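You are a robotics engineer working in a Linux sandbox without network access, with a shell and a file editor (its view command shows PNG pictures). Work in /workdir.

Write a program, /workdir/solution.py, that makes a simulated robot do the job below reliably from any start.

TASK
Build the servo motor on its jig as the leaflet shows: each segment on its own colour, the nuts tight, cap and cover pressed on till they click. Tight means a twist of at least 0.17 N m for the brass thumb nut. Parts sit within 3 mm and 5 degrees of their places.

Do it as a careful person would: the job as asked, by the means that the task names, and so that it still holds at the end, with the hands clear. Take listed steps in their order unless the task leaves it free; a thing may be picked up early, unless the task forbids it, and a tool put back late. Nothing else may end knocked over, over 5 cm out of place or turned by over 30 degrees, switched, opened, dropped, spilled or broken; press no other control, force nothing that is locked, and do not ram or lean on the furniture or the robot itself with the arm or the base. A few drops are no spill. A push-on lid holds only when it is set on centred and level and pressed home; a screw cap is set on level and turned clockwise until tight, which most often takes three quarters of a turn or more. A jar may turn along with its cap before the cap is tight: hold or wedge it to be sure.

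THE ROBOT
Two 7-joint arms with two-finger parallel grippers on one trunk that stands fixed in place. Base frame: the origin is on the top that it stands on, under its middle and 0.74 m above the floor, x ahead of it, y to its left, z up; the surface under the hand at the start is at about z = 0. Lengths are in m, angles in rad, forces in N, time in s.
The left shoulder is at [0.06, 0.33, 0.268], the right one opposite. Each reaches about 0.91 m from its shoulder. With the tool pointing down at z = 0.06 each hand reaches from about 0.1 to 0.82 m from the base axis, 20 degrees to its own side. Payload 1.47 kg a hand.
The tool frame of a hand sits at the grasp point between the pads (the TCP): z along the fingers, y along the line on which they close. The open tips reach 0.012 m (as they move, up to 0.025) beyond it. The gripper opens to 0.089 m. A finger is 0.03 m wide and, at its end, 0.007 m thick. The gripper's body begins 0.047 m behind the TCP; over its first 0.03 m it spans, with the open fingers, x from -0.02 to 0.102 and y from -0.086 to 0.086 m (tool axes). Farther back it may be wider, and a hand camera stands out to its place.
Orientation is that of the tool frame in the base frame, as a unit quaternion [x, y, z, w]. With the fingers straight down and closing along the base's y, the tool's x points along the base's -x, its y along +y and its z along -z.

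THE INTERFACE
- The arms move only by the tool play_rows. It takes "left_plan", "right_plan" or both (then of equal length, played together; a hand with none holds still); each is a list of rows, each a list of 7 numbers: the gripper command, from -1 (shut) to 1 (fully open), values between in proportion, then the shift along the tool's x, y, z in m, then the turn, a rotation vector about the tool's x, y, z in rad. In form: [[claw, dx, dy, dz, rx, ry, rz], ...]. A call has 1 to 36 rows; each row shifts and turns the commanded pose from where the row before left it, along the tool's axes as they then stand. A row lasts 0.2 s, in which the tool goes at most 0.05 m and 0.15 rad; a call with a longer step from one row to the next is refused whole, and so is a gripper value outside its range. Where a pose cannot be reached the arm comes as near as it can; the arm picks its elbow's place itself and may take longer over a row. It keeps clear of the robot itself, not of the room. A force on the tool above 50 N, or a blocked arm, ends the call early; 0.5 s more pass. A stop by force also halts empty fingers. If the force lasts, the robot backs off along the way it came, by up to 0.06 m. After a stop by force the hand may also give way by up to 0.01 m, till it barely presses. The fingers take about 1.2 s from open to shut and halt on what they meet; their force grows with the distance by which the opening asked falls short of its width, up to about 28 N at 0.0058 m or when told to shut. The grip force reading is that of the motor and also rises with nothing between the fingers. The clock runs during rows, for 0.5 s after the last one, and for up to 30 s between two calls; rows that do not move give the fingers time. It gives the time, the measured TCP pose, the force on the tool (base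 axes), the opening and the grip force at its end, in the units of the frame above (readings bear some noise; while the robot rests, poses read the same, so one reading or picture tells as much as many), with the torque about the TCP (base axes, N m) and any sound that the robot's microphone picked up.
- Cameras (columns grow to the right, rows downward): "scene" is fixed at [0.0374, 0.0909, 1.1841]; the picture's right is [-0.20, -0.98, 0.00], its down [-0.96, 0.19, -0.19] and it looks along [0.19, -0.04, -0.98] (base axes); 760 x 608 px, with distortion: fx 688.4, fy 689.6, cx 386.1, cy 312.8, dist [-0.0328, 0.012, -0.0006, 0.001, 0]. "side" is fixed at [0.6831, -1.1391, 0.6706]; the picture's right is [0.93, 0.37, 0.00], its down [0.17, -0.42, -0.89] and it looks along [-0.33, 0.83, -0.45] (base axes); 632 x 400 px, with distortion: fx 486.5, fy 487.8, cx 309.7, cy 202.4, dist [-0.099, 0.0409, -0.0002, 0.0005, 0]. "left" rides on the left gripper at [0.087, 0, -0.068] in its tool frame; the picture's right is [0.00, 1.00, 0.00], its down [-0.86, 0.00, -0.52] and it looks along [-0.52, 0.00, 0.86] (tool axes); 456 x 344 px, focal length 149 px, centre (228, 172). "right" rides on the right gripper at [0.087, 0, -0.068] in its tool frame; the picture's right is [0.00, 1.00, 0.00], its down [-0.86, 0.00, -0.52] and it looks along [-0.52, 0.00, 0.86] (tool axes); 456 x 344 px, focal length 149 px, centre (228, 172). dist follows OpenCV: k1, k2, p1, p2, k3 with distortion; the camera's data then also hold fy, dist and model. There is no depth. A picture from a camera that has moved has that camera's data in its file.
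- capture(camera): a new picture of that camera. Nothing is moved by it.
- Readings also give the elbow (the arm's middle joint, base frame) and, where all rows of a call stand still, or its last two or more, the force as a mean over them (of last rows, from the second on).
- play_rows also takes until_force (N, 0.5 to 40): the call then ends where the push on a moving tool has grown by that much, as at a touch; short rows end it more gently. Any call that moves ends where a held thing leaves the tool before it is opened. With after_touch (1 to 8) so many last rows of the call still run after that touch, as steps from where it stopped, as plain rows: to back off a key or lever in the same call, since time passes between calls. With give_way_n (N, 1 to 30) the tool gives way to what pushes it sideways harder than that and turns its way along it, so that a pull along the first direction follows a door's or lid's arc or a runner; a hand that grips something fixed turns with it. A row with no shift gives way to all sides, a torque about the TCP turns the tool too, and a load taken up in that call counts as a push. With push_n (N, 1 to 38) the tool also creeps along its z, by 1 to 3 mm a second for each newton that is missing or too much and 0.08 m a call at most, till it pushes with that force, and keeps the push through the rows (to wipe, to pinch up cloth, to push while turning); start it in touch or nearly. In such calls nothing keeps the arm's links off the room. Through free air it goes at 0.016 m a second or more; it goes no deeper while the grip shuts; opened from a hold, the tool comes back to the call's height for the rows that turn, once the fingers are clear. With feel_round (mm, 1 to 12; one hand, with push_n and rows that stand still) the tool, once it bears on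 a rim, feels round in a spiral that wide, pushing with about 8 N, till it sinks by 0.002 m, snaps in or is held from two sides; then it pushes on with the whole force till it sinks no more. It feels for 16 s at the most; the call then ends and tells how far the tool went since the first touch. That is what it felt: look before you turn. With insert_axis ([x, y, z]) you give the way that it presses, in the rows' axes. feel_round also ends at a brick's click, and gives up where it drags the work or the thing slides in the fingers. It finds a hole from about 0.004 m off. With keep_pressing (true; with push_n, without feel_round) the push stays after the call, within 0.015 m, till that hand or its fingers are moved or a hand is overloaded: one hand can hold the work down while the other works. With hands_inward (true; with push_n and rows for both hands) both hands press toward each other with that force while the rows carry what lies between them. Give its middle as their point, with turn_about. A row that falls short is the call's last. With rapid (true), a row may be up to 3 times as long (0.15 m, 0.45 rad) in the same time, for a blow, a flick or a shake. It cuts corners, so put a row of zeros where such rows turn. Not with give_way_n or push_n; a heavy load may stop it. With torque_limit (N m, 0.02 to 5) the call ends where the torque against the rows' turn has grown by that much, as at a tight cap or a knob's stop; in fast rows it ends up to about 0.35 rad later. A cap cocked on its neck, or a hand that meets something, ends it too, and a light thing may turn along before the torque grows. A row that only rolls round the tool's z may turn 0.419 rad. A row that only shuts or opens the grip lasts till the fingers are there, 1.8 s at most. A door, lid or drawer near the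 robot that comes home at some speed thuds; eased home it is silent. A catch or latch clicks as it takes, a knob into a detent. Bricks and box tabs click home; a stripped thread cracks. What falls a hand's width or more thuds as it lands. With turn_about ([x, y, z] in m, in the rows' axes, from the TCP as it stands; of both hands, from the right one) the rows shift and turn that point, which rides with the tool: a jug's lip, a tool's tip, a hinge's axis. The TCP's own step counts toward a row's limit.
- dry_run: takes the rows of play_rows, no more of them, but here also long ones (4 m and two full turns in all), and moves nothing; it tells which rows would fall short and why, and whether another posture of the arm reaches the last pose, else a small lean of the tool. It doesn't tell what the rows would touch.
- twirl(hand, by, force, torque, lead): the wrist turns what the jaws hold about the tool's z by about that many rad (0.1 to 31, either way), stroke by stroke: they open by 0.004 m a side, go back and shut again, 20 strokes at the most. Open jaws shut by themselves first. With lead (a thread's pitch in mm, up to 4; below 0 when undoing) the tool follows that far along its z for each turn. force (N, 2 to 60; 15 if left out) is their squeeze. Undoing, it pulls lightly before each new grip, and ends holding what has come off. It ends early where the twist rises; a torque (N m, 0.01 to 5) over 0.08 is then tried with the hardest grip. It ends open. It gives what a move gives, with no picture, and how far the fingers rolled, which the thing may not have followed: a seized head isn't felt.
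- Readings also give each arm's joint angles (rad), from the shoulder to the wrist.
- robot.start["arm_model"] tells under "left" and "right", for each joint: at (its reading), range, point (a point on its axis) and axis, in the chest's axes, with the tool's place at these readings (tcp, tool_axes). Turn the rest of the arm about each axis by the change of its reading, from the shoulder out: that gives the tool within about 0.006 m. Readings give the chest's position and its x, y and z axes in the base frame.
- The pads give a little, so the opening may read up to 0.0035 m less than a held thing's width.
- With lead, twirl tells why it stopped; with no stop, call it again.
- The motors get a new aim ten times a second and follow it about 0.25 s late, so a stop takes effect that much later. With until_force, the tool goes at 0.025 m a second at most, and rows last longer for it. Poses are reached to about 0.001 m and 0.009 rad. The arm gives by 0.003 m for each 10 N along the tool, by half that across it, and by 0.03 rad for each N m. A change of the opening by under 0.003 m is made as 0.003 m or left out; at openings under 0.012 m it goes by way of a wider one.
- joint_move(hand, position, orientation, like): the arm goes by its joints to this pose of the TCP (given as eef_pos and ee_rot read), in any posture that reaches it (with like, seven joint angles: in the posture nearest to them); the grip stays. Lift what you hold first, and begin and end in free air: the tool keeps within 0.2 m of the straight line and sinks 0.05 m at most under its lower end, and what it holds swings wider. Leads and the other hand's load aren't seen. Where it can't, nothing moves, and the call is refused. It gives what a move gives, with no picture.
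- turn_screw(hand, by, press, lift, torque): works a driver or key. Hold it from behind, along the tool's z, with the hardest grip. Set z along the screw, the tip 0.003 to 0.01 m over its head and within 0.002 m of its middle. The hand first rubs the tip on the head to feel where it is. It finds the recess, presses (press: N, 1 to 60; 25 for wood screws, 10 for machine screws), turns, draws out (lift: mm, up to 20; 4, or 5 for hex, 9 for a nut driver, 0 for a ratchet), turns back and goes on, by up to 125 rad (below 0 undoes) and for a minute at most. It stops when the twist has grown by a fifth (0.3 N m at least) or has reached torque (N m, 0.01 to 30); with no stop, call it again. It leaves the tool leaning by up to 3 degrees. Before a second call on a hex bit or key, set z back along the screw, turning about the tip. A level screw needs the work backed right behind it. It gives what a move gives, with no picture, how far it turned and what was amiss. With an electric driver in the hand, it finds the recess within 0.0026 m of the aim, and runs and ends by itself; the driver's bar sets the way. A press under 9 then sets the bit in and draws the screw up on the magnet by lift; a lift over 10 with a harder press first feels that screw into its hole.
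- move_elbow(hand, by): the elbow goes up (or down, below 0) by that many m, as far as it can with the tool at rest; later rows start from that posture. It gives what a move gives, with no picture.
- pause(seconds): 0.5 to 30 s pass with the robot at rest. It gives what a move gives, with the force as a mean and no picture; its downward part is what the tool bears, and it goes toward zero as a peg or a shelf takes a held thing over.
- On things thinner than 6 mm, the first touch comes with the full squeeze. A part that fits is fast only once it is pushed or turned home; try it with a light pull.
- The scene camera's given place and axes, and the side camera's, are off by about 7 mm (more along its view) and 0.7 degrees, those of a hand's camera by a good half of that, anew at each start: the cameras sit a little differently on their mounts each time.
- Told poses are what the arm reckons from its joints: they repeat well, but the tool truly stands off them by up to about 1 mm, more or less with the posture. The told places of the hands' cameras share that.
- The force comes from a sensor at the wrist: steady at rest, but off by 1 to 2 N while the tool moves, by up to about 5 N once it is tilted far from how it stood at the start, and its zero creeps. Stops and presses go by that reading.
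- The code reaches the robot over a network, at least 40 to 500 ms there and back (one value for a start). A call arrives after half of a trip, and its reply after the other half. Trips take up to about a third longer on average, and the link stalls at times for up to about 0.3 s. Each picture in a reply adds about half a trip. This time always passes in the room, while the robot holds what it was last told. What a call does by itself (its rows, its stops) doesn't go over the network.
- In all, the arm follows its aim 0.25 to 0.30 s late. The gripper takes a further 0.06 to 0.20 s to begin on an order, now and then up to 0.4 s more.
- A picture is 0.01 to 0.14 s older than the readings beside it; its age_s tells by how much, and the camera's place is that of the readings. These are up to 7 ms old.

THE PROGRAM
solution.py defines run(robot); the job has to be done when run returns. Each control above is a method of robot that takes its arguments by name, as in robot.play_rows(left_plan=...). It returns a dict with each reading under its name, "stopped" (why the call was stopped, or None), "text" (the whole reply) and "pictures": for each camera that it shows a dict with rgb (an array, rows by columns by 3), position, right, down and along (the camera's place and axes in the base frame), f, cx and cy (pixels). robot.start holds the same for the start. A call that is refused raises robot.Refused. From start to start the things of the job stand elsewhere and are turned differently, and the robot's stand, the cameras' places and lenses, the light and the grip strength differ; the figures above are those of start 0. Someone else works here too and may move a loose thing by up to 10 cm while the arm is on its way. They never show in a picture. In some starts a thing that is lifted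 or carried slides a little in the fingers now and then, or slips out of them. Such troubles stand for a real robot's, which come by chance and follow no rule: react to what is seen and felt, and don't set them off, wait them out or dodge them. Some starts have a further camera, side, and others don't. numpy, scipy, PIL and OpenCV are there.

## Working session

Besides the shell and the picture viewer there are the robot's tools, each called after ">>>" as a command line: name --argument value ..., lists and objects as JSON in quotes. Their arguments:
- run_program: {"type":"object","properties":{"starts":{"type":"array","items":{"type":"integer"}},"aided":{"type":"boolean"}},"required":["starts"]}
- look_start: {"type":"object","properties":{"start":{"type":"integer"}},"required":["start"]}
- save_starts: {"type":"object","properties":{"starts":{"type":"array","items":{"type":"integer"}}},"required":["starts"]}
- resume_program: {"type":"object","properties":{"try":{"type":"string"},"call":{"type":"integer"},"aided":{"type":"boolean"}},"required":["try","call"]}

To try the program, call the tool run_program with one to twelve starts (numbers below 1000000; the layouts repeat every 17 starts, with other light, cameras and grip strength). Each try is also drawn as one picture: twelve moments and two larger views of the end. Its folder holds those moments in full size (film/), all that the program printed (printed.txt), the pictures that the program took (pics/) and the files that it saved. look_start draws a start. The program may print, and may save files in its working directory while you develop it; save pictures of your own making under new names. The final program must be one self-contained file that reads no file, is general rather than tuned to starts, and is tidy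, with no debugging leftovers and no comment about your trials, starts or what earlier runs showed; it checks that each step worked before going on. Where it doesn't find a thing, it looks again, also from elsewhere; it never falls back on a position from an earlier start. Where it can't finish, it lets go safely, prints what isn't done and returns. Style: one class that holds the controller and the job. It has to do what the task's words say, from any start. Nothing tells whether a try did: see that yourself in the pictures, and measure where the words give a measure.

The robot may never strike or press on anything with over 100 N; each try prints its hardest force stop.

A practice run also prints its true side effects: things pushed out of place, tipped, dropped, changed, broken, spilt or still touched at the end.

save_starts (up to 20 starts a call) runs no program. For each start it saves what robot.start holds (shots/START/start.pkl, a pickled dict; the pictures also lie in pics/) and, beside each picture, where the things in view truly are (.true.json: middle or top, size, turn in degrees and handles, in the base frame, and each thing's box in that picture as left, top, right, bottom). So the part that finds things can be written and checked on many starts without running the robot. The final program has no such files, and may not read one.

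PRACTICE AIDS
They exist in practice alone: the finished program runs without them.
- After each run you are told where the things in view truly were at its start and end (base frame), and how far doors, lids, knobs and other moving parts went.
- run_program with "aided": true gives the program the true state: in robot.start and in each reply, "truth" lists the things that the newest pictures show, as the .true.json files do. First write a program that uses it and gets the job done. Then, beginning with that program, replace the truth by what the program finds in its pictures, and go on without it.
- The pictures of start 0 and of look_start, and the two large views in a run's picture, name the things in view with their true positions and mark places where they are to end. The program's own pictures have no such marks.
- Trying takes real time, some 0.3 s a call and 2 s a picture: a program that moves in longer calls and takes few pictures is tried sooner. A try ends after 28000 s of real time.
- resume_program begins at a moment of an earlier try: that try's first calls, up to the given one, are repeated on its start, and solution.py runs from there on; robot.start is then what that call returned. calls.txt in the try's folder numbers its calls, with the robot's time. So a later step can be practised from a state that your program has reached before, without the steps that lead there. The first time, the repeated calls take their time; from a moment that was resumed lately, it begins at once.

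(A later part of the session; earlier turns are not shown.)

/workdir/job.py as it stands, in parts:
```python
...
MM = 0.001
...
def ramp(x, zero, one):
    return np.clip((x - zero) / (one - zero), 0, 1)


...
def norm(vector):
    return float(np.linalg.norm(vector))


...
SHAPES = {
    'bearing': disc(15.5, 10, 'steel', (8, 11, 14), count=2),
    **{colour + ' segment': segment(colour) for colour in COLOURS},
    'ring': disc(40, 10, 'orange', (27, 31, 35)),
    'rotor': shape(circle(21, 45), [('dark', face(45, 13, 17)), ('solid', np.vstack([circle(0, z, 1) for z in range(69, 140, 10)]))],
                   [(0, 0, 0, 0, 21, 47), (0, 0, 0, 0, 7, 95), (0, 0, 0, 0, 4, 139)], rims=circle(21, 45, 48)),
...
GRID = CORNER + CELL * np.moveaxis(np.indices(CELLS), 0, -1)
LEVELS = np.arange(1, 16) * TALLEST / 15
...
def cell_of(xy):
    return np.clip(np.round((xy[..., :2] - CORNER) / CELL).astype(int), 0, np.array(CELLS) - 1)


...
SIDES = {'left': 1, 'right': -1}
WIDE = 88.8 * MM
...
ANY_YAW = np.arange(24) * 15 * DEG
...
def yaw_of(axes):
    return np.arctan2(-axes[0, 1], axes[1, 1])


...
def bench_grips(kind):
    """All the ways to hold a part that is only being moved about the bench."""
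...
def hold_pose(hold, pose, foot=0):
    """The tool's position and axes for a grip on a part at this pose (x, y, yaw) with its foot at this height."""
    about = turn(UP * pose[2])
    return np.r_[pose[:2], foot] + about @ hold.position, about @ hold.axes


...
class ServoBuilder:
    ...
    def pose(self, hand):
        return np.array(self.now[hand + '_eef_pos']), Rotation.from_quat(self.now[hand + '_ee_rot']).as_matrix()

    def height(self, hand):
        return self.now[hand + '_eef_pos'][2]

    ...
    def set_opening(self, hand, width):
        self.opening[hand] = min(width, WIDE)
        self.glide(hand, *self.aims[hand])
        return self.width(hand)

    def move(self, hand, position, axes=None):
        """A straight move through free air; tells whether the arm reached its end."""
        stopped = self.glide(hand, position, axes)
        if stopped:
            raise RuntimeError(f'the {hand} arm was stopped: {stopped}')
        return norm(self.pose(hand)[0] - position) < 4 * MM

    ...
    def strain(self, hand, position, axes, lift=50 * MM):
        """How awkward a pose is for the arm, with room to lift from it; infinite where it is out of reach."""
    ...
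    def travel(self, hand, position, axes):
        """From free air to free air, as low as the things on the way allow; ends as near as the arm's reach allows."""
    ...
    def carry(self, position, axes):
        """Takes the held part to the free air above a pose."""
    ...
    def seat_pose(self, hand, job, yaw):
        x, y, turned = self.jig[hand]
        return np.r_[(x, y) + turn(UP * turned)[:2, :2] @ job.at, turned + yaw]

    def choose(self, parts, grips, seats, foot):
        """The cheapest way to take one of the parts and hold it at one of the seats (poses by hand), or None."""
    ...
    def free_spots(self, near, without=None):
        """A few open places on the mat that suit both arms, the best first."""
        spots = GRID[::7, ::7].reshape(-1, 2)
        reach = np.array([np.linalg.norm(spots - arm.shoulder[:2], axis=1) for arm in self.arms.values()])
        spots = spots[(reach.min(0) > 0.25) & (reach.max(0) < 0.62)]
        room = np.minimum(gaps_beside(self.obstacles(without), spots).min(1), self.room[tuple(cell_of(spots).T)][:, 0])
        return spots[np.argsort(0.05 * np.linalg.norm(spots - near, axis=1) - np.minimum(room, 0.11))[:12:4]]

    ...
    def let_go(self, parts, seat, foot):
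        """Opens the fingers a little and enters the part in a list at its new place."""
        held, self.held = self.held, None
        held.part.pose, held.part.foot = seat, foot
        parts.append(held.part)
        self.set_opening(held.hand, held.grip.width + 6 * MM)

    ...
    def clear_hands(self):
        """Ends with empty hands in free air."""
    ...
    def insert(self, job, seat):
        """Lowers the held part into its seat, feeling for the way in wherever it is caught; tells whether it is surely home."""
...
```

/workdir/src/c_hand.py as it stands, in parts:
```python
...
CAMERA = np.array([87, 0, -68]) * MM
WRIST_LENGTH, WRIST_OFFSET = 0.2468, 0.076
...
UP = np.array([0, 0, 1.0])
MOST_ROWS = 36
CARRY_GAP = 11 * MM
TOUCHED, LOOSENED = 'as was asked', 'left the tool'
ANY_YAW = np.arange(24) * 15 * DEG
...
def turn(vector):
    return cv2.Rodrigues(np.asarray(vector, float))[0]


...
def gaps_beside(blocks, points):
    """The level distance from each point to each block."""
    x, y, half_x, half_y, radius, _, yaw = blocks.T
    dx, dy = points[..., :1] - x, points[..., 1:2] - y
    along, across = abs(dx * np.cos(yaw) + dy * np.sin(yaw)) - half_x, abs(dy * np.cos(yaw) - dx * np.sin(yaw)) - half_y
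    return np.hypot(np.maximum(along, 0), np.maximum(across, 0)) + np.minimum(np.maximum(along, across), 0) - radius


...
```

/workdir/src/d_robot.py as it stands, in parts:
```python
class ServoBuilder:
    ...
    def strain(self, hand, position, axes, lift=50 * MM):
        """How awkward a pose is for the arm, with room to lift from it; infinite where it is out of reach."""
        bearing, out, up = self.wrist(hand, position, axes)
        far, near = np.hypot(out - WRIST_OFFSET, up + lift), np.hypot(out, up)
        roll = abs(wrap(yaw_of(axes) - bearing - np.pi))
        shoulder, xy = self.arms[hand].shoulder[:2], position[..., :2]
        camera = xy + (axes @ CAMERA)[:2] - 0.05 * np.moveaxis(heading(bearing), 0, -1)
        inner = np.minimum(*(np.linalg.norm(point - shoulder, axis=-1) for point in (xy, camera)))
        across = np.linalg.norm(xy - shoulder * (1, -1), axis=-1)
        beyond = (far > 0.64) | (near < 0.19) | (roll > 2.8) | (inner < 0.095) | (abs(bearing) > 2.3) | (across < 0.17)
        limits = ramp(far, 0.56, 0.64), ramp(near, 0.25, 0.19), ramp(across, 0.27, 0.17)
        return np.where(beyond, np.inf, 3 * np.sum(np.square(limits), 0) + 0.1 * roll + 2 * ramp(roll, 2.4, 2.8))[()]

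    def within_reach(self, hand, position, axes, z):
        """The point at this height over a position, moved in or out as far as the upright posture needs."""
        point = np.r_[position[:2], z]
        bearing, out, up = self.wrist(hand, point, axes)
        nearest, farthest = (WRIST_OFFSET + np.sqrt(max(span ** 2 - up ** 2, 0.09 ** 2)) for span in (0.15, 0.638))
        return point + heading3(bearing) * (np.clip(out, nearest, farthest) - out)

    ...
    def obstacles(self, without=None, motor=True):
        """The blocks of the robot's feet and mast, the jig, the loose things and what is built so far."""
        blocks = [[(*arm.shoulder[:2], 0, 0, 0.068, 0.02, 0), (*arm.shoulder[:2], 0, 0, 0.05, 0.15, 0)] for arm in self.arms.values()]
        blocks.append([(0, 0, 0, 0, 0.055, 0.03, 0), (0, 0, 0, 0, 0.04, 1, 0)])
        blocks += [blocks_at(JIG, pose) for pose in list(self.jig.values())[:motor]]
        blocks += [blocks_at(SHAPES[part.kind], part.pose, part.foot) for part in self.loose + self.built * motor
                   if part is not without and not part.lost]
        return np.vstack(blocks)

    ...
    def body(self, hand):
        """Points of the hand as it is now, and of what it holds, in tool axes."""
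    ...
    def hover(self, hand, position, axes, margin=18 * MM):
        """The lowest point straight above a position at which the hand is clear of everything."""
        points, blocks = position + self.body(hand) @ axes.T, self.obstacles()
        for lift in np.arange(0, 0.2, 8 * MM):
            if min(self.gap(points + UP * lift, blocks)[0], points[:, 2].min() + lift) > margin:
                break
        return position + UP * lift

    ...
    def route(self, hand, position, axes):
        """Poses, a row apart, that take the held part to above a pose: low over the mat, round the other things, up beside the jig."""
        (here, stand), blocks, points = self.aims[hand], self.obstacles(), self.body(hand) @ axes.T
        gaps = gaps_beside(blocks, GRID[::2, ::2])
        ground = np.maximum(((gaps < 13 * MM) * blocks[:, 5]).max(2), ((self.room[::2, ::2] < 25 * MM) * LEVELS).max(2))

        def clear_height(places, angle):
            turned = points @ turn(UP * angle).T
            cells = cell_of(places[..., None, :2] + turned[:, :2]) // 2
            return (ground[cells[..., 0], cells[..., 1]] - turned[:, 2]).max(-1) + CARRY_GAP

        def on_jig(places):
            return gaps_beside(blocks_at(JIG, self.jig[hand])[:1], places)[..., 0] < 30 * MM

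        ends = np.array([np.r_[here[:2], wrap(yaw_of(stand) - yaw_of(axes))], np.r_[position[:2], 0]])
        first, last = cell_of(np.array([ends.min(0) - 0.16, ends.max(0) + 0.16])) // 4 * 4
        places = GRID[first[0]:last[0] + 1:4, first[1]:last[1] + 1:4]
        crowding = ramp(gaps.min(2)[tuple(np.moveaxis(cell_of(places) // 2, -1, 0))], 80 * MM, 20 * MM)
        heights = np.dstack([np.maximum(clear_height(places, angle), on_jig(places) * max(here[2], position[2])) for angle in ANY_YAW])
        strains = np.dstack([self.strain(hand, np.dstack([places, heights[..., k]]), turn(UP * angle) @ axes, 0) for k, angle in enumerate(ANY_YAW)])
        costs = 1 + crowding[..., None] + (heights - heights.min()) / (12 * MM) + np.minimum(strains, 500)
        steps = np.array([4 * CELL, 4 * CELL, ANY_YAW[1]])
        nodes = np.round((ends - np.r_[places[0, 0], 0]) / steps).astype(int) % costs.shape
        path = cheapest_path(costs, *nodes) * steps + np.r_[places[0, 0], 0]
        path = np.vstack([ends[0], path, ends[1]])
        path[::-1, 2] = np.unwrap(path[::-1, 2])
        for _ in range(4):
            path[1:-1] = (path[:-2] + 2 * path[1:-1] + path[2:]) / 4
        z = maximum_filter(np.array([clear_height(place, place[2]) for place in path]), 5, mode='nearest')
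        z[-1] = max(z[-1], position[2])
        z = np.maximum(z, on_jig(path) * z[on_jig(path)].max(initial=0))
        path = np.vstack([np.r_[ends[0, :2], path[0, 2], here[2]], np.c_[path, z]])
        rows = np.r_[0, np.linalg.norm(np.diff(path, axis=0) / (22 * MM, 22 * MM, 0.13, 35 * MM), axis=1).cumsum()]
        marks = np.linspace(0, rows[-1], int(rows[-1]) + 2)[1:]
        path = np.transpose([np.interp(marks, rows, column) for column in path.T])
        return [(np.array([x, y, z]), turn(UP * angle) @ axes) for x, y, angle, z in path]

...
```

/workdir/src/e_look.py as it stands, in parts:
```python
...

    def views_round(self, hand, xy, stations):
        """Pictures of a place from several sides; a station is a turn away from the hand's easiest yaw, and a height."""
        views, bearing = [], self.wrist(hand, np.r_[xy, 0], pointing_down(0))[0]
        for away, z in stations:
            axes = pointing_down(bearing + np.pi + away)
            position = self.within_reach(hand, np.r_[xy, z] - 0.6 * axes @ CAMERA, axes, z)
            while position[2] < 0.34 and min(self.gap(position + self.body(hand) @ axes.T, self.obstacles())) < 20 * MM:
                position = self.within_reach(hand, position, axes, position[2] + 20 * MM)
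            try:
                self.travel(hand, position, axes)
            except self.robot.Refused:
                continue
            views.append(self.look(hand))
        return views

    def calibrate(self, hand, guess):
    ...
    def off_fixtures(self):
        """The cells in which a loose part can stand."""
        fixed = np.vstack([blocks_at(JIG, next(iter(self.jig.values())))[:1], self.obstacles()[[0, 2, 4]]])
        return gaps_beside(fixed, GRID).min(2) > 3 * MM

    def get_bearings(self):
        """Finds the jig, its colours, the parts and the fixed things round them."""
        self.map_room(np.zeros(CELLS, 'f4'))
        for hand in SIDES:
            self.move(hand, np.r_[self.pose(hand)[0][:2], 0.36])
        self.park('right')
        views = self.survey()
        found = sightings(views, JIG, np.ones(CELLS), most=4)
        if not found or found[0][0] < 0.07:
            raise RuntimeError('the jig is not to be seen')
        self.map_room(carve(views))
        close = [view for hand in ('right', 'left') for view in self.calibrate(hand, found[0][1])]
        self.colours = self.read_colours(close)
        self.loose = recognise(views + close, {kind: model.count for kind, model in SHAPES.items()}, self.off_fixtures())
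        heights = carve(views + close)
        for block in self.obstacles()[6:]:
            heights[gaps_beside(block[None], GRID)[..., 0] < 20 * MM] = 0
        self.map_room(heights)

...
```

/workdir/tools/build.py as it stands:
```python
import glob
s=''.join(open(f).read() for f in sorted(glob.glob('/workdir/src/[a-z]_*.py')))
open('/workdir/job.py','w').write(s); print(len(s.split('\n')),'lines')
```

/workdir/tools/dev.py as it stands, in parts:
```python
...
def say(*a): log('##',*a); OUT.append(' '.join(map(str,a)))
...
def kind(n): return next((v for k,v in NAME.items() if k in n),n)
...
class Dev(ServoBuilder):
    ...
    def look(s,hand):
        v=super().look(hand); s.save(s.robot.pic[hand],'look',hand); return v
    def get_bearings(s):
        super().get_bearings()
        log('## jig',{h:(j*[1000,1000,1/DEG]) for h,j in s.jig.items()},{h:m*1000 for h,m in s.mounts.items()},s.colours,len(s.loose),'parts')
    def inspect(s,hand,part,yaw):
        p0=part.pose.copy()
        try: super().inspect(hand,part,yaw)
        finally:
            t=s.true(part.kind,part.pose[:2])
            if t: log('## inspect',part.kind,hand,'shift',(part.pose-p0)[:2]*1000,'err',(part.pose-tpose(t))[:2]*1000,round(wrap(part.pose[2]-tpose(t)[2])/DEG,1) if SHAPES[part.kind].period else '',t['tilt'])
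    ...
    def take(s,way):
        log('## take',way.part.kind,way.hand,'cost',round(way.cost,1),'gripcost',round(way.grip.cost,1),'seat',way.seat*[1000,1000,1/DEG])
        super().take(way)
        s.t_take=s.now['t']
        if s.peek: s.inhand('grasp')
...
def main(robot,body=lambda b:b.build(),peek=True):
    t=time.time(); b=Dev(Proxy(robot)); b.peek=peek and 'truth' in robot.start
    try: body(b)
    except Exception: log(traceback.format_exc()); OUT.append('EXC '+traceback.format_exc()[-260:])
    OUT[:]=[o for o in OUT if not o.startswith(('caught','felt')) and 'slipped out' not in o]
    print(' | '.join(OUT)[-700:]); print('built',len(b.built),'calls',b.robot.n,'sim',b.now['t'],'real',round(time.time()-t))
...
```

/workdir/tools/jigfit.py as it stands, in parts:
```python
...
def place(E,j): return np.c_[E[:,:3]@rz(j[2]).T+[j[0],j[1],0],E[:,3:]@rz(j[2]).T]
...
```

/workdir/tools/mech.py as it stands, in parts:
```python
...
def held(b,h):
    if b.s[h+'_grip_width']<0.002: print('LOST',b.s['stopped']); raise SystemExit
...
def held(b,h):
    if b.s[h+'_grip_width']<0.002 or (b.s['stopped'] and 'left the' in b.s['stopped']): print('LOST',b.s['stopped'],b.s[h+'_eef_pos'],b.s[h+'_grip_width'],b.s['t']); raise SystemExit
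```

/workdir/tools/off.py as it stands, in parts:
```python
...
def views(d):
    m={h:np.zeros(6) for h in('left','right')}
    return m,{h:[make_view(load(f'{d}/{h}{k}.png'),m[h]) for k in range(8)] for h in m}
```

```bash
cd /workdir
python3 - <<'E'
p='/workdir/src/d_robot.py'; s=open(p).read()
a=s.index("        shoulder, xy = self.arms"); b=s.index("    def within_reach")
s=s[:a]+'''        own = self.arms[hand].shoulder[:2]

        def distance(shoulder, point=np.zeros(3)):
            return np.linalg.norm((position + axes @ point)[..., :2] - shoulder, axis=-1)

        inner = np.minimum(distance(own), distance(own, CAMERA) - 0.03)
        across = np.min([distance(own * (1, -1), point) + slack for point, slack in ((0 * UP, 0), (-WRIST_LENGTH * UP, 0), (CAMERA, 0.045))], 0)
        beyond = (far > 0.64) | (near < 0.19) | (roll > 2.85) | (inner < 0.095) | (abs(bearing) > 2.3) | (across < 0.2)
        limits = ramp(far, 0.56, 0.64), ramp(near, 0.25, 0.19), ramp(across, 0.27, 0.2), ramp(inner, 0.115, 0.085)
        return np.where(beyond, np.inf, 3 * np.sum(np.square(limits), 0) + 0.1 * roll + 1.5 * ramp(roll, 2.4, 2.85))[()]

'''+s[b:]
s=s.replace('''        """The blocks of the robot's feet and mast, the jig, the loose things and what is built so far."""
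        blocks = [[(*arm.shoulder[:2], 0, 0, 0.068, 0.02, 0), (*arm.shoulder[:2], 0, 0, 0.05, 0.15, 0)] for arm in self.arms.values()]
        blocks.append([(0, 0, 0, 0, 0.055, 0.03, 0), (0, 0, 0, 0, 0.04, 1, 0)])
''','''        """The blocks of the robot's mast, bases and feet, the jig, the loose things and what is built so far."""
        blocks = [[(0, 0, 0, 0, 0.04, 1, 0)], [(*arm.shoulder[:2], 0, 0, 0.05, 0.15, 0) for arm in self.arms.values()],
                  [(0, 0, 0, 0, 0.055, 0.03, 0)], [(*arm.shoulder[:2], 0, 0, 0.068, 0.02, 0) for arm in self.arms.values()]]
''')
s=s.replace('''        points, blocks = position + self.body(hand) @ axes.T, self.obstacles()
        for lift''','''        points, blocks = position + self.body(hand) @ axes.T, self.obstacles()[POSTS:]
        for lift''')
s=s.replace('''        gaps = gaps_beside(blocks, GRID[::2, ::2])
        ground = np.maximum(((gaps < 13 * MM) * blocks[:, 5]).max(2), ((self.room[::2, ::2] < 25 * MM) * LEVELS).max(2))

        def clear_height(places, angle):
            turned = points @ turn(UP * angle).T
            cells = cell_of(places[..., None, :2] + turned[:, :2]) // 2
            return (ground[cells[..., 0], cells[..., 1]] - turned[:, 2]).max(-1) + CARRY_GAP
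''','''        gaps = gaps_beside(blocks, GRID[::2, ::2])
        tops = (gaps < 13 * MM) * blocks[:, 5]
        everything = np.maximum(tops.max(2), ((self.room[::2, ::2] < 25 * MM) * LEVELS).max(2))
        to_climb = np.maximum(tops[..., POSTS:].max(2), ((self.room[::2, ::2] < 4 * MM) * np.minimum(LEVELS, 0.12)).max(2))

        def clear_height(places, angle, ground=everything):
            turned = points @ turn(UP * angle).T
            cells = cell_of(places[..., None, :2] + turned[:, :2]) // 2
            return (ground[cells[..., 0], cells[..., 1]] - turned[:, 2]).max(-1) + CARRY_GAP
''')
s=s.replace("clear_height(place, place[2]) for","clear_height(place, place[2], to_climb) for")
open(p,'w').write(s)
p='/workdir/src/e_look.py'; s=open(p).read()
s=s.replace("self.obstacles()[[0, 2, 4]]","self.obstacles()[:2 * POSTS]").replace("self.obstacles()[6:]","self.obstacles()[2 * POSTS:]")
open(p,'w').write(s)
p='/workdir/src/c_hand.py'; s=open(p).read()
s=s.replace("MOST_ROWS = 36\n","MOST_ROWS = 36\nPOSTS = 3\n")
open(p,'w').write(s)
E
python3 tools/build.py; cp tools/wrapper.py solution.py; (python3 tools/plancheck.py 0 1 2 3 4 5 6 7 8 > /tmp/a.txt 2>&1 & python3 tools/plancheck.py 9 10 11 12 13 14 15 16 > /tmp/b.txt 2>&1; wait); cat /tmp/a.txt /tmp/b.txt | grep -v -E 'touch .* segment|rows,high' | tr '\n' ' ' | sed 's/layout/\n/g; s/  */ /g'
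```

```text
1298 lines

 0 relay green segment 4.6 relay green segment 15.5 
 1 
 2 
 3 relay yellow segment 3.4 
 4 
 5 relay yellow segment 3.8 station nut [ 409.5 -122.2 165. ] 0.0 107 0.0 r 0.65 
 6 
 7 relay red segment 6.4 relay cover 8.4 
 8 relay green segment 15.2 
 9 relay green segment 5.0 relay red segment 4.6 
 10 relay green segment 3.4 relay green segment 5.1 
 11 relay red segment 15.6 relay green segment 3.7 relay cover 7.3 
 12 station nut [ 293.1 -257.9 117. ] 0.2 -46 0.0 r 0.22 
 13 
 14 
 15 relay yellow segment 4.6 
 16 relay yellow segment 6.1 relay yellow segment 7.6 relay green segment 3.6 
```

```bash
cd /workdir && python3 - <<'E'
p='/workdir/src/e_look.py'; s=open(p).read()
s=s.replace('''    def views_round(self, hand, xy, stations):
        """Pictures of a place from several sides; a station is a turn away from the hand's easiest yaw, and a height."""''','''    def views_round(self, hand, xy, stations, back=35 * MM):
        """Pictures of a place with the camera so far back from it; a station is a turn away from the easiest yaw, and a height."""''')
s=s.replace("np.r_[xy, z] - 0.6 * axes @ CAMERA, axes, z)","np.r_[xy, z] + axes[:, 0] * (back - CAMERA[0]), axes, z)")
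s=s.replace('''            try:
                self.travel(hand, position, axes)
            except self.robot.Refused:
                continue
            views.append(self.look(hand))
''','''            if self.strain(hand, position, axes, -10 * MM) < np.inf:
                self.travel(hand, position, axes)
                views.append(self.look(hand))
''')
open(p,'w').write(s)
E
python3 tools/build.py; cat > solution.py <<'E'
import sys,os; sys.path.insert(0,'/workdir/tools'); import dev
from dev import *
def drops(b):
    rng=np.random.default_rng(int(os.getcwd().split('start')[-1])); b.get_bearings(); cases=[]; plate=[(45,52),(45,-52),(-55,55),(-55,-55)]
    parts=[p for p in b.loose if p.kind!='stand']; parts=[p for p in parts if 'segment' not in p.kind]+[p for p in parts if 'segment' in p.kind][:3]
    for part in sorted(parts,key=lambda p:SHAPES[p.kind].radius+(p.kind=='rotor')*.02):
        try:
            b.clear_hands(); onplate=plate and SHAPES[part.kind].radius<.022 and part.kind!='rotor' and rng.random()<.3
            spots=[b.seat_pose('left',Record(at=np.array(plate.pop())*MM),0)[:2]] if onplate else b.free_spots(part.pose[:2],part)
            seats=[np.r_[sp,y] for sp in spots for y in ANY_YAW[::2]]
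            w=b.choose([part],[g for g in bench_grips(part.kind)],dict.fromkeys(SIDES,seats),.13)
            if not w: continue
            b.inspect(w.hand,part,yaw_of(hold_pose(w.grip,part.pose+(0,0,w.turned))[1])); b.take(w); h=w.hand
            P,R=hold_pose(w.grip,w.seat,.14); b.carry(P,R); b.move(h,np.r_[P[:2],max(P[2],.17)]); P=b.aims[h][0]
            b.move(h,P,R@turn([0,rng.uniform(.5,1.),0])); b.let_go([],w.seat,0); b.set_opening(h,WIDE); b.move(h,P,R)
            n0=b.robot.n; t=None
            for st in ((0,.3),(-1.8,.24),(1.8,.24)):
                b.views_round(h,P[:2],(st,)); c=[x for x in b.robot.truth if kind(x['name'])==part.kind and not any(norm(np.array(x['centre'][:2])-o.pose[:2])<.012 for o in b.loose)]
                if c: t=min(c,key=lambda x:norm(np.array(x['centre'][:2])-P[:2]))
            xy=np.array(t['centre'][:2]) if t else P[:2]; n1=b.robot.n
            known=[dict(kind=o.kind,pose=o.pose.tolist(),foot=o.foot) for o in b.loose]
            part.pose=np.r_[xy,0]; b.loose.append(part)
            h=min(SIDES,key=lambda k:abs(norm(xy-b.arms[k].shoulder[:2])-.42)); top=min(SHAPES[part.kind].top,.07)
            b.views_round(h,xy,[(a,.09+top) for a in (-2.6,-1.3,0,1.3,2.6)],.11); b.views_round(h,xy,[(0,.07+top)],0)
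            cases.append(dict(kind=part.kind,far=[n0,n1],near=[n1,b.robot.n],drop=P.tolist(),truth=t,known=known)); json.dump(cases,open('cases.json','w'))
            say(part.kind[:6],t and (t['tilt'],round(norm(xy-P[:2])*1000),round(t['foot_top_z'][0]*1000)))
        except (RuntimeError,b.robot.Refused) as e: say('x',str(e)[:30])
def run(robot):
    if int(os.getcwd().split('start')[-1])>=1000: dev.main(robot,drops,peek=False)
    else: dev.main(robot)
E
```

```text
1296 lines
```

>>> run_program --starts '[0,2,4,5,7,8,11,1004,1005,1006]' --aided true

```text
start 0: the program ran to its end; ended at 1268 s after 813 calls; force stops 4, the hardest at 64 N; side effects: none; picture: runs/042_start0/film.png
truly, at the start (base frame, m): motor bearing middle [0.169, 0.106, 0.005], turned 122.0 degrees; motor bearing middle [0.465, 0.078, 0.005], turned -80.0 degrees; yellow stator segment middle [0.329, 0.353, 0.026], turned 98.0 degrees; green stator segment middle [0.44, -0.007, 0.026], turned -22.0 degrees; red stator segment middle [0.354, 0.257, 0.026], turned 170.0 degrees; yellow stator segment middle [0.247, 0.526, 0.026], turned -173.0 degrees; green stator segment middle [0.209, 0.354, 0.026], turned 116.0 degrees; red stator segment middle [0.291, 0.172, 0.026], turned -33.0 degrees; orange bus ring middle [0.452, 0.333, 0.005], turned 64.0 degrees; blue stator housing middle [0.151, -0.071, 0.034], turned -170.0 degrees; servo rotor middle [0.079, -0.17, 0.07], turned -94.0 degrees; front shield middle [0.426, -0.364, 0.014], turned 91.0 degrees; brown lip seal middle [0.292, -0.245, 0.005], turned -33.0 degrees; black shaft spacer middle [0.548, -0.343, 0.005], turned 97.0 degrees; toothed pulley middle [0.143, -0.433, 0.011], turned 170.0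 degrees; brass thumb nut middle [0.248, -0.102, 0.007], turned -54.0 degrees
truly, at the end (base frame, m): motor bearing middle [0.34, 0.0, 0.033], turned 168.0 degrees; motor bearing middle [0.336, 0.002, 0.098], turned 159.0 degrees; yellow stator segment middle [0.34, -0.032, 0.054], turned -90.0 degrees; green stator segment middle [0.312, 0.016, 0.054], turned 150.0 degrees; red stator segment middle [0.367, 0.016, 0.054], turned 30.0 degrees; yellow stator segment middle [0.34, 0.031, 0.054], turned 90.0 degrees; green stator segment middle [0.368, -0.016, 0.054], turned -30.0 degrees; red stator segment middle [0.313, -0.016, 0.054], turned -151.0 degrees; orange bus ring middle [0.34, 0.0, 0.08], turned 3.0 degrees; blue stator housing middle [0.339, 0.0, 0.062], turned 179.0 degrees; servo rotor middle [0.336, 0.002, 0.099], turned -124.0 degrees; front shield middle [0.331, -0.006, 0.112], turned 158.0 degrees; brown lip seal middle [0.292, -0.245, 0.005], turned -33.0 degrees; black shaft spacer middle [0.548, -0.343, 0.005], turned 97.0 degrees; toothed pulley middle [0.143, -0.433, 0.011], turned 170.0 degrees; brass thumb nut middle [0.248, -0.102, 0.007], turned -54.0 degrees
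to its place | [put down green segment] | [over green segment [-13.6   1.3  10.7] tilt 2] | [put down green segment] | [over housing [0.3 2.1 5.2] tilt 2] | the shield is not in its place | the fingers met something on their way down to the shield | the shield is not to be seen | the shield is not to be seen | the shield is not to be seen | the shield is not to be seen | the shield is not to be seen | the shield is not to be seen | EXC     seat = self.fetch(job)
  File "/workdir/job.py", line 1110, in fetch
    parts = self.candidates(job.kind)
  File "/workdir/job.py", line 964, in candidates
    raise RuntimeError(f'the {kind} is not to be seen')
RuntimeError: the shield is not to be seen

built 11 calls 813 sim 1268.0 real 1192

start 2: the program ran to its end; ended at 2567 s after 1141 calls; force stops 0; side effects: none; picture: runs/042_start2/film.png
truly, at the start (base frame, m): motor bearing middle [0.484, 0.38, 0.005], turned -80.0 degrees; motor bearing middle [0.327, 0.025, 0.005], turned 163.0 degrees; yellow stator segment middle [0.315, 0.113, 0.026], turned -75.0 degrees; green stator segment middle [0.434, 0.155, 0.026], turned 58.0 degrees; red stator segment middle [0.456, 0.043, 0.026], turned -122.0 degrees; yellow stator segment middle [0.385, 0.006, 0.026], turned 121.0 degrees; green stator segment middle [0.402, 0.329, 0.026], turned -2.0 degrees; red stator segment middle [0.157, 0.081, 0.026], turned 82.0 degrees; orange bus ring middle [0.615, 0.305, 0.005], turned 141.0 degrees; blue stator housing middle [0.397, -0.437, 0.034], turned 170.0 degrees; servo rotor middle [0.295, -0.313, 0.07], turned -175.0 degrees; front shield middle [0.436, -0.573, 0.014], turned 89.0 degrees; brown lip seal middle [0.305, -0.5, 0.005], turned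 -7.0 degrees; black shaft spacer middle [0.229, -0.229, 0.005], turned 91.0 degrees; toothed pulley middle [0.221, -0.381, 0.011], turned -20.0 degrees; brass thumb nut middle [0.154, -0.161, 0.007], turned 178.0 degrees
truly, at the end (base frame, m): motor bearing middle [0.34, -0.1, 0.033], turned -97.0 degrees; motor bearing middle [0.34, -0.1, 0.097], turned 51.0 degrees; yellow stator segment middle [0.339, -0.131, 0.054], turned -89.0 degrees; green stator segment middle [0.368, -0.116, 0.054], turned -30.0 degrees; red stator segment middle [0.313, -0.115, 0.054], turned -149.0 degrees; yellow stator segment middle [0.34, -0.069, 0.054], turned 91.0 degrees; green stator segment middle [0.313, -0.084, 0.054], turned 149.0 degrees; red stator segment middle [0.367, -0.084, 0.054], turned 28.0 degrees; orange bus ring middle [0.34, -0.101, 0.08], turned 81.0 degrees; blue stator housing middle [0.34, -0.1, 0.062], turned -129.0 degrees; servo rotor middle [0.34, -0.1, 0.099], turned -127.0 degrees; front shield middle [0.336, -0.108, 0.105], turned 150.0 degrees; brown lip seal middle [0.341, -0.1, 0.119], turned 142.0 degrees; black shaft spacer middle [0.341, -0.1, 0.131], turned 130.0 degrees; toothed pulley middle [0.341, -0.1, 0.147], turned 45.0 degrees; brass thumb nut middle [0.313, -0.147, 0.112], turned 155.0 degrees
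 d_jig 243 | -> [-198.3  181.4    7. ] tilt 0 | pressed 4.8 | the nut is not in its place | [put down nut] | SLIP nut after 4s foot 136 d_jig 54 | -> [ -1.1  -0.4 118. ] tilt 0 | pressed True -0.1 | SLIP cap after 8s foot 173 d_jig 107 | the cap is not in its place | the cap is not to be seen | the cap is not to be seen | the cap is not to be seen | the cap is not to be seen | the cap is not to be seen | the cap is not to be seen | EXC it
    seat = self.fetch(job)
  File "/workdir/job.py", line 1110, in fetch
    parts = self.candidates(job.kind)
  File "/workdir/job.py", line 964, in candidates
    raise RuntimeError(f'the {kind} is not to be seen')
RuntimeError: the cap is not to be seen

built 19 calls 1141 sim 2566.8 real 2792

start 4: the program ran to its end; ended at 1738 s after 742 calls; force stops 0; side effects: none; picture: runs/042_start4/film.png
truly, at the start (base frame, m): motor bearing middle [0.167, -0.233, 0.005], turned -167.0 degrees; motor bearing middle [0.298, -0.307, 0.005], turned -131.0 degrees; yellow stator segment middle [0.232, -0.075, 0.026], turned -77.0 degrees; green stator segment middle [0.367, -0.323, 0.026], turned 170.0 degrees; red stator segment middle [0.346, 0.259, 0.026], turned 37.0 degrees; yellow stator segment middle [0.266, 0.012, 0.026], turned 158.0 degrees; green stator segment middle [0.281, -0.137, 0.026], turned -7.0 degrees; red stator segment middle [0.288, 0.078, 0.026], turned -152.0 degrees; orange bus ring middle [0.114, 0.183, 0.005], turned 29.0 degrees; blue stator housing middle [0.666, -0.354, 0.034], turned -44.0 degrees; servo rotor middle [0.779, -0.413, 0.07], turned 80.0 degrees; front shield middle [0.687, -0.62, 0.014], turned -158.0 degrees; brown lip seal middle [0.594, -0.564, 0.005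], turned 151.0 degrees; black shaft spacer middle [0.359, -0.447, 0.005], turned 10.0 degrees; toothed pulley middle [0.427, -0.559, 0.011], turned 103.0 degrees; brass thumb nut middle [0.511, -0.331, 0.007], turned -120.0 degrees
truly, at the end (base frame, m): motor bearing middle [0.417, -0.219, 0.097], turned 160.0 degrees; motor bearing middle [0.418, -0.219, 0.033], turned -99.0 degrees; yellow stator segment middle [0.44, -0.241, 0.054], turned -44.0 degrees; green stator segment middle [0.448, -0.211, 0.054], turned 15.0 degrees; red stator segment middle [0.425, -0.188, 0.054], turned 74.0 degrees; yellow stator segment middle [0.396, -0.196, 0.054], turned 137.0 degrees; green stator segment middle [0.387, -0.227, 0.054], turned -165.0 degrees; red stator segment middle [0.409, -0.249, 0.054], turned -106.0 degrees; orange bus ring middle [0.417, -0.219, 0.08], turned -90.0 degrees; blue stator housing middle [0.417, -0.219, 0.062], turned -69.0 degrees; servo rotor middle [0.417, -0.219, 0.099], turned -115.0 degrees; front shield middle [0.42, -0.227, 0.105], turned -165.0 degrees; brown lip seal middle [0.418, -0.219, 0.119], turned -142.0 degrees; black shaft spacer middle [0.417, -0.219, 0.131], turned 40.0 degrees; toothed pulley middle [0.417, -0.219, 0.147], turned 148.0 degrees; brass thumb nut middle [0.455, -0.181, 0.112], turned -111.0 degrees
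SLIP green segment after 10s foot 91 d_jig 123 | -> [-12.   15.5  26. ] tilt 0 | SLIP bearing after 8s foot 18 d_jig 160 | -> [-52.9  21.7   5. ] tilt 0 | SLIP seal after 9s foot 101 d_jig 122 | -> [  5.3 -34.6   5. ] tilt 0 | pressed 0.1 | pressed True -0.6
built 20 calls 742 sim 1738.3 real 1683

start 5: the program ran to its end; ended at 1243 s after 688 calls; force stops 0; side effects: none; picture: runs/042_start5/film.png
truly, at the start (base frame, m): motor bearing middle [0.487, 0.329, 0.005], turned 20.0 degrees; motor bearing middle [0.228, 0.028, 0.005], turned -48.0 degrees; yellow stator segment middle [0.332, -0.252, 0.026], turned -64.0 degrees; green stator segment middle [0.161, -0.018, 0.026], turned -78.0 degrees; red stator segment middle [0.502, 0.123, 0.026], turned -104.0 degrees; yellow stator segment middle [0.23, 0.129, 0.026], turned 116.0 degrees; green stator segment middle [0.31, 0.288, 0.026], turned -77.0 degrees; red stator segment middle [0.351, -0.047, 0.026], turned -63.0 degrees; orange bus ring middle [0.544, 0.218, 0.005], turned 119.0 degrees; blue stator housing middle [0.424, -0.445, 0.034], turned 40.0 degrees; servo rotor middle [0.312, -0.403, 0.07], turned -32.0 degrees; front shield middle [0.46, -0.625, 0.014], turned 162.0 degrees; brown lip seal middle [0.103, -0.527, 0.005], turned -104.0 degrees; black shaft spacer middle [0.481, -0.326, 0.005], turned 116.0 degrees; toothed pulley middle [0.291, -0.521, 0.011], turned 92.0 degrees; brass thumb nut middle [0.432, -0.204, 0.007], turned 39.0 degrees
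truly, at the end (base frame, m): motor bearing middle [0.339, -0.154, 0.066], turned -48.0 degrees; motor bearing middle [0.228, 0.028, 0.005], turned -48.0 degrees; yellow stator segment middle [0.337, -0.082, 0.026], turned -105.0 degrees; green stator segment middle [0.316, -0.134, 0.055], turned 152.0 degrees; red stator segment middle [0.283, -0.205, 0.026], turned 104.0 degrees; yellow stator segment middle [0.341, -0.219, 0.026], turned 89.0 degrees; green stator segment middle [0.367, -0.165, 0.054], turned -34.0 degrees; red stator segment middle [0.404, -0.112, 0.021], turned -65.0 degrees; orange bus ring middle [0.389, -0.073, 0.029], turned 90.0 degrees; blue stator housing middle [0.345, -0.154, 0.081], turned 111.0 degrees; servo rotor middle [0.37, -0.101, 0.043], turned -62.0 degrees; front shield middle [0.46, -0.625, 0.014], turned 162.0 degrees; brown lip seal middle [0.103, -0.527, 0.005], turned -104.0 degrees; black shaft spacer middle [0.481, -0.326, 0.005], turned 116.0 degrees; toothed pulley middle [0.291, -0.521, 0.011], turned 92.0 degrees; brass thumb nut middle [0.432, -0.204, 0.007], turned 39.0 degrees
[put down yellow segment] | [over housing [ 2.1 -0.4  4.4] tilt 4] | pressed 27.0 | the housing is not in its place | the fingers met something on their way down to the housing | the housing is not to be seen | the housing is not to be seen | the housing is not to be seen | the housing is not to be seen | the housing is not to be seen | the housing is not to be seen | EXC    seat = self.fetch(job)
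  File "/workdir/job.py", line 1110, in fetch
    parts = self.candidates(job.kind)
  File "/workdir/job.py", line 964, in candidates
    raise RuntimeError(f'the {kind} is not to be seen')
RuntimeError: the housing is not to be seen

built 9 calls 688 sim 1242.7 real 1132

start 7: the program ran to its end; ended at 1668 s after 659 calls; force stops 0; side effects: none; picture: runs/042_start7/film.png
truly, at the start (base frame, m): motor bearing middle [0.363, -0.122, 0.005], turned -96.0 degrees; motor bearing middle [0.181, -0.057, 0.005], turned -23.0 degrees; yellow stator segment middle [0.264, 0.297, 0.026], turned 68.0 degrees; green stator segment middle [0.255, -0.08, 0.026], turned 5.0 degrees; red stator segment middle [0.293, 0.159, 0.026], turned -18.0 degrees; yellow stator segment middle [0.437, -0.18, 0.026], turned 167.0 degrees; green stator segment middle [0.34, -0.055, 0.026], turned 33.0 degrees; red stator segment middle [0.199, -0.25, 0.026], turned -99.0 degrees; orange bus ring middle [0.474, 0.098, 0.005], turned -50.0 degrees; blue stator housing middle [0.214, -0.446, 0.034], turned -51.0 degrees; servo rotor middle [0.346, -0.581, 0.07], turned 140.0 degrees; front shield middle [0.485, -0.609, 0.014], turned -1.0 degrees; brown lip seal middle [0.281, -0.348, 0.005], turned -128.0 degrees; black shaft spacer middle [0.151, -0.703, 0.005], turned 81.0 degrees; toothed pulley middle [0.373, -0.759, 0.011], turned 178.0 degrees; brass thumb nut middle [0.235, -0.639, 0.007], turned 48.0 degrees
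truly, at the end (base frame, m): motor bearing middle [0.34, -0.25, 0.097], turned -139.0 degrees; motor bearing middle [0.34, -0.25, 0.033], turned -53.0 degrees; yellow stator segment middle [0.34, -0.282, 0.054], turned -90.0 degrees; green stator segment middle [0.368, -0.266, 0.054], turned -30.0 degrees; red stator segment middle [0.313, -0.265, 0.054], turned -151.0 degrees; yellow stator segment middle [0.34, -0.219, 0.054], turned 91.0 degrees; green stator segment middle [0.313, -0.234, 0.054], turned 149.0 degrees; red stator segment middle [0.368, -0.234, 0.054], turned 30.0 degrees; orange bus ring middle [0.34, -0.25, 0.08], turned -94.0 degrees; blue stator housing middle [0.34, -0.25, 0.062], turned -90.0 degrees; servo rotor middle [0.34, -0.25, 0.099], turned -160.0 degrees; front shield middle [0.336, -0.243, 0.105], turned 30.0 degrees; brown lip seal middle [0.34, -0.25, 0.119], turned -22.0 degrees; black shaft spacer middle [0.34, -0.25, 0.131], turned 170.0 degrees; toothed pulley middle [0.34, -0.25, 0.147], turned -107.0 degrees; brass thumb nut middle [0.313, -0.203, 0.112], turned 53.0 degrees
[put down cover]
built 20 calls 659 sim 1667.6 real 1558

start 8: the program ran to its end; ended at 1788 s after 760 calls; force stops 0; side effects: none; picture: runs/042_start8/film.png
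truly, at the start (base frame, m): motor bearing middle [0.219, 0.23, 0.005], turned 40.0 degrees; motor bearing middle [0.361, 0.411, 0.005], turned 145.0 degrees; yellow stator segment middle [0.374, 0.261, 0.026], turned 163.0 degrees; green stator segment middle [0.441, 0.046, 0.026], turned 25.0 degrees; red stator segment middle [0.447, 0.418, 0.026], turned -63.0 degrees; yellow stator segment middle [0.311, 0.313, 0.026], turned 4.0 degrees; green stator segment middle [0.508, 0.536, 0.026], turned -144.0 degrees; red stator segment middle [0.516, 0.318, 0.026], turned -69.0 degrees; orange bus ring middle [0.61, 0.403, 0.005], turned 76.0 degrees; blue stator housing middle [0.496, -0.274, 0.034], turned -108.0 degrees; servo rotor middle [0.295, -0.183, 0.07], turned 100.0 degrees; front shield middle [0.37, -0.482, 0.014], turned -80.0 degrees; brown lip seal middle [0.248, -0.414, 0.005], turned 142.0 degrees; black shaft spacer middle [0.264, -0.047, 0.005], turned 165.0 degrees; toothed pulley middle [0.2, -0.481, 0.011], turned 1.0 degrees; brass thumb nut middle [0.201, -0.315, 0.007], turned 118.0 degrees
truly, at the end (base frame, m): motor bearing middle [0.34, 0.05, 0.097], turned 24.0 degrees; motor bearing middle [0.34, 0.05, 0.033], turned 114.0 degrees; yellow stator segment middle [0.341, 0.081, 0.054], turned 91.0 degrees; green stator segment middle [0.313, 0.065, 0.054], turned 150.0 degrees; red stator segment middle [0.368, 0.065, 0.054], turned 30.0 degrees; yellow stator segment middle [0.34, 0.018, 0.054], turned -90.0 degrees; green stator segment middle [0.368, 0.034, 0.054], turned -31.0 degrees; red stator segment middle [0.313, 0.034, 0.054], turned -152.0 degrees; blue stator housing middle [0.34, 0.05, 0.062], turned -59.0 degrees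; servo rotor middle [0.34, 0.05, 0.099], turned 114.0 degrees; front shield middle [0.336, 0.057, 0.105], turned 29.0 degrees; brown lip seal middle [0.34, 0.05, 0.119], turned -134.0 degrees; black shaft spacer middle [0.34, 0.05, 0.131], turned 135.0 degrees; toothed pulley middle [0.34, 0.05, 0.147], turned 106.0 degrees; brass thumb nut middle [0.313, 0.003, 0.112], turned 170.0 degrees; brass thumb nut middle [0.394, 0.05, 0.112], turned 79.0 degrees
[put down green segment] | [over green segment [0.6 0.2 5.7] tilt 1] | SLIP seal after 10s foot 75 d_jig 137 | -> [-35.1 -45.6   5. ] tilt 0 | pressed True 0.1
built 20 calls 760 sim 1788.3 real 1621

start 11: the program ran to its end; ended at 1169 s after 656 calls; force stops 0; side effects: none; picture: runs/042_start11/film.png
truly, at the start (base frame, m): motor bearing middle [0.28, 0.157, 0.005], turned 7.0 degrees; motor bearing middle [0.576, 0.392, 0.005], turned 139.0 degrees; yellow stator segment middle [0.452, -0.075, 0.026], turned -147.0 degrees; green stator segment middle [0.364, 0.114, 0.026], turned 107.0 degrees; red stator segment middle [0.595, 0.237, 0.026], turned -89.0 degrees; yellow stator segment middle [0.429, 0.235, 0.026], turned 67.0 degrees; green stator segment middle [0.444, 0.068, 0.026], turned -117.0 degrees; red stator segment middle [0.354, 0.258, 0.026], turned 124.0 degrees; orange bus ring middle [0.241, 0.349, 0.005], turned 91.0 degrees; blue stator housing middle [0.466, -0.335, 0.034], turned -77.0 degrees; servo rotor middle [0.388, -0.154, 0.07], turned 81.0 degrees; front shield middle [0.358, -0.533, 0.014], turned 126.0 degrees; brown lip seal middle [0.221, -0.044, 0.005], turned -16.0 degrees; black shaft spacer middle [0.329, -0.308, 0.005], turned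 -49.0 degrees; toothed pulley middle [0.289, -0.219, 0.011], turned -34.0 degrees; brass thumb nut middle [0.16, 0.016, 0.007], turned 172.0 degrees
truly, at the end (base frame, m): motor bearing middle [0.34, -0.05, 0.033], turned 37.0 degrees; motor bearing middle [0.576, 0.392, 0.005], turned 139.0 degrees; yellow stator segment middle [0.341, -0.082, 0.054], turned -90.0 degrees; green stator segment middle [0.312, -0.034, 0.054], turned 150.0 degrees; red stator segment middle [0.368, -0.034, 0.054], turned 30.0 degrees; yellow stator segment middle [0.34, -0.018, 0.054], turned 91.0 degrees; green stator segment middle [0.368, -0.066, 0.054], turned -30.0 degrees; red stator segment middle [0.313, -0.065, 0.054], turned -150.0 degrees; orange bus ring middle [0.34, -0.05, 0.08], turned 45.0 degrees; blue stator housing middle [0.466, -0.335, 0.034], turned -77.0 degrees; servo rotor middle [0.388, -0.154, 0.07], turned 81.0 degrees; front shield middle [0.358, -0.533, 0.014], turned 126.0 degrees; brown lip seal middle [0.221, -0.044, 0.005], turned -16.0 degrees; black shaft spacer middle [0.329, -0.308, 0.005], turned -49.0 degrees; toothed pulley middle [0.289, -0.219, 0.011], turned -34.0 degrees; brass thumb nut middle [0.16, 0.016, 0.007], turned 172.0 degrees
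[put down red segment] | the fingers met something on their way down to the ring | the rotor is not to be seen | the rotor is not to be seen | the rotor is not to be seen | the rotor is not to be seen | the rotor is not to be seen | the rotor is not to be seen | the rotor is not to be seen | the rotor is not to be seen | EXC 
    seat = self.fetch(job)
  File "/workdir/job.py", line 1110, in fetch
    parts = self.candidates(job.kind)
  File "/workdir/job.py", line 964, in candidates
    raise RuntimeError(f'the {kind} is not to be seen')
RuntimeError: the rotor is not to be seen

built 8 calls 656 sim 1168.4 real 952

start 1004: the program ran to its end; ended at 1296 s after 650 calls; force stops 5, the hardest at 69 N; side effects: none; picture: runs/042_start1004/film.png
truly, at the start (base frame, m): motor bearing middle [0.415, 0.511, 0.005], turned 90.0 degrees; motor bearing middle [0.149, 0.433, 0.005], turned 52.0 degrees; yellow stator segment middle [0.256, 0.605, 0.026], turned -27.0 degrees; green stator segment middle [0.319, 0.46, 0.026], turned -93.0 degrees; red stator segment middle [0.386, 0.264, 0.026], turned -166.0 degrees; yellow stator segment middle [0.258, 0.251, 0.026], turned 132.0 degrees; green stator segment middle [0.341, 0.56, 0.026], turned 105.0 degrees; red stator segment middle [0.308, 0.315, 0.026], turned -146.0 degrees; orange bus ring middle [0.583, 0.515, 0.005], turned -129.0 degrees; blue stator housing middle [0.121, -0.12, 0.034], turned -114.0 degrees; servo rotor middle [0.274, -0.052, 0.07], turned -87.0 degrees; front shield middle [0.571, -0.186, 0.014], turned -148.0 degrees; brown lip seal middle [0.247, -0.371, 0.005], turned 78.0 degrees; black shaft spacer middle [0.241, 0.089, 0.005], turned 29.0 degrees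; toothed pulley middle [0.365, -0.288, 0.011], turned -151.0 degrees; brass thumb nut middle [0.433, 0.058, 0.007], turned 83.0 degrees
truly, at the end (base frame, m): motor bearing middle [0.172, 0.065, 0.005], turned 0.0 degrees; motor bearing middle [0.398, -0.116, 0.005], turned -42.0 degrees; yellow stator segment middle [0.256, 0.605, 0.026], turned -27.0 degrees; green stator segment middle [0.319, 0.46, 0.026], turned -93.0 degrees; red stator segment middle [0.386, 0.264, 0.026], turned -166.0 degrees; yellow stator segment middle [0.258, 0.251, 0.026], turned 132.0 degrees; green stator segment middle [0.341, 0.56, 0.026], turned 105.0 degrees; red stator segment middle [0.308, 0.315, 0.026], turned -146.0 degrees; orange bus ring middle [0.466, -0.228, 0.005], turned 179.0 degrees; blue stator housing middle [0.402, -0.116, 0.034], turned -91.0 degrees; servo rotor middle [0.3, -0.018, 0.07], turned -59.0 degrees; front shield middle [0.243, -0.085, 0.014], turned -14.0 degrees; brown lip seal middle [0.118, 0.183, 0.005], turned -149.0 degrees; black shaft spacer middle [0.361, 0.281, 0.009], turned -30.0 degrees; toothed pulley middle [0.373, -0.307, 0.011], turned -131.0 degrees; brass thumb nut middle [0.355, -0.356, 0.007], turned 88.0 degrees
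cap None | spacer (90, 97, 0) | nut (0, 34, 0) | nut None | nut None | seal (0, 136, 0) | bearin (0, 24, 0) | x the left arm was stopped: stop | [put down bearing] | x the left arm was stopped: stop | [put down bearing] | x the left arm was stopped: stop | [put down bearing] | x the left arm was stopped: stop | [put down bearing] | x the left arm was stopped: stop | [put down bearing] | cover None | ring (0, 105, 0) | rotor (0, 24, 0) | housin (0, 78, 0) | shield (0, 38, 0)
built 0 calls 650 sim 1295.7 real 931

start 1005: the program ran to its end; ended at 1546 s after 798 calls; force stops 0; side effects: sm shield was dropped, not set down; sm rotor was dropped, not set down; sm segment was dropped, not set down; sm segment was dropped, not set down; sm segment was dropped, not set down; picture: runs/042_start1005/film.png
truly, at the start (base frame, m): motor bearing middle [0.484, 0.38, 0.005], turned -80.0 degrees; motor bearing middle [0.327, 0.025, 0.005], turned 163.0 degrees; yellow stator segment middle [0.315, 0.113, 0.026], turned -75.0 degrees; green stator segment middle [0.434, 0.155, 0.026], turned 58.0 degrees; red stator segment middle [0.456, 0.043, 0.026], turned -122.0 degrees; yellow stator segment middle [0.385, 0.006, 0.026], turned 121.0 degrees; green stator segment middle [0.402, 0.329, 0.026], turned -2.0 degrees; red stator segment middle [0.157, 0.081, 0.026], turned 82.0 degrees; orange bus ring middle [0.615, 0.305, 0.005], turned 141.0 degrees; blue stator housing middle [0.397, -0.437, 0.034], turned 170.0 degrees; servo rotor middle [0.295, -0.313, 0.07], turned -175.0 degrees; front shield middle [0.436, -0.573, 0.014], turned 89.0 degrees; brown lip seal middle [0.305, -0.5, 0.005], turned -7.0 degrees; black shaft spacer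 middle [0.229, -0.229, 0.005], turned 91.0 degrees; toothed pulley middle [0.221, -0.381, 0.011], turned -20.0 degrees; brass thumb nut middle [0.154, -0.161, 0.007], turned 178.0 degrees
truly, at the end (base frame, m): 
cap None | spacer (90, 220, -1) | nut None | x the fingers did not close on t | nut (180, 69, 0) | seal (0, 125, 0) | bearin (180, 185, 0) | SLIP bearing after 13s foot 142 d_jig 154 | pulley None | red se None | green  None | green  None | cover None | ring None | rotor None | housin None | shield None
built 0 calls 798 sim 1545.7 real 1104

start 1006: the program ran to its end; ended at 1323 s after 787 calls; force stops 0; side effects: sm segment was dropped, not set down; sm shield was dropped, not set down; sm segment was dropped, not set down; sm segment was dropped, not set down; picture: runs/042_start1006/film.png
truly, at the start (base frame, m): motor bearing middle [0.431, 0.144, 0.005], turned 0.0 degrees; motor bearing middle [0.163, 0.236, 0.005], turned -167.0 degrees; yellow stator segment middle [0.325, -0.006, 0.026], turned 120.0 degrees; green stator segment middle [0.079, 0.139, 0.026], turned 47.0 degrees; red stator segment middle [0.626, 0.298, 0.026], turned -114.0 degrees; yellow stator segment middle [0.137, -0.096, 0.026], turned -169.0 degrees; green stator segment middle [0.287, 0.052, 0.026], turned -25.0 degrees; red stator segment middle [0.434, -0.004, 0.026], turned -159.0 degrees; orange bus ring middle [0.317, 0.163, 0.005], turned -6.0 degrees; blue stator housing middle [0.448, -0.464, 0.034], turned -68.0 degrees; servo rotor middle [0.3, -0.512, 0.07], turned 10.0 degrees; front shield middle [0.392, -0.624, 0.014], turned -24.0 degrees; brown lip seal middle [0.194, -0.125, 0.005], turned 18.0 degrees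; black shaft spacer middle [0.323, -0.249, 0.005], turned 143.0 degrees; toothed pulley middle [0.24, -0.35, 0.011], turned 11.0 degrees; brass thumb nut middle [0.313, -0.294, 0.007], turned -2.0 degrees
truly, at the end (base frame, m): motor bearing middle [0.192, -0.129, 0.005], turned -83.0 degrees; motor bearing middle [0.128, 0.002, 0.005], turned 175.0 degrees; yellow stator segment middle [0.372, 0.062, 0.026], turned 142.0 degrees; green stator segment middle [0.079, 0.139, 0.026], turned 47.0 degrees; red stator segment middle [0.341, -0.265, 0.009], turned 55.0 degrees; yellow stator segment middle [0.137, -0.096, 0.026], turned -169.0 degrees; green stator segment middle [0.287, 0.052, 0.026], turned -25.0 degrees; red stator segment middle [0.498, -0.02, 0.009], turned 55.0 degrees; orange bus ring middle [0.339, 0.18, 0.005], turned -5.0 degrees; blue stator housing middle [0.475, -0.04, 0.042], turned -57.0 degrees; servo rotor middle [0.275, -0.303, 0.021], turned 21.0 degrees; front shield middle [0.336, -0.026, 0.021], turned 67.0 degrees; brown lip seal middle [0.339, -0.091, 0.017], turned -149.0 degrees; black shaft spacer middle [0.16, -0.17, 0.005], turned 22.0 degrees; toothed pulley middle [0.514, 0.019, 0.017], turned 174.0 degrees; brass thumb nut middle [0.216, -0.019, 0.007], turned 84.0 degrees
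cap None | spacer (180, 122, 0) | nut (0, 23, 0) | nut None | nut None | seal None | bearin None | bearin None | pulley None | red se None | red se None | yellow None | cover None | ring None | x the rotor is no longer where i | housin None | shield (12, 37, -7)
built 0 calls 787 sim 1322.4 real 1017
```

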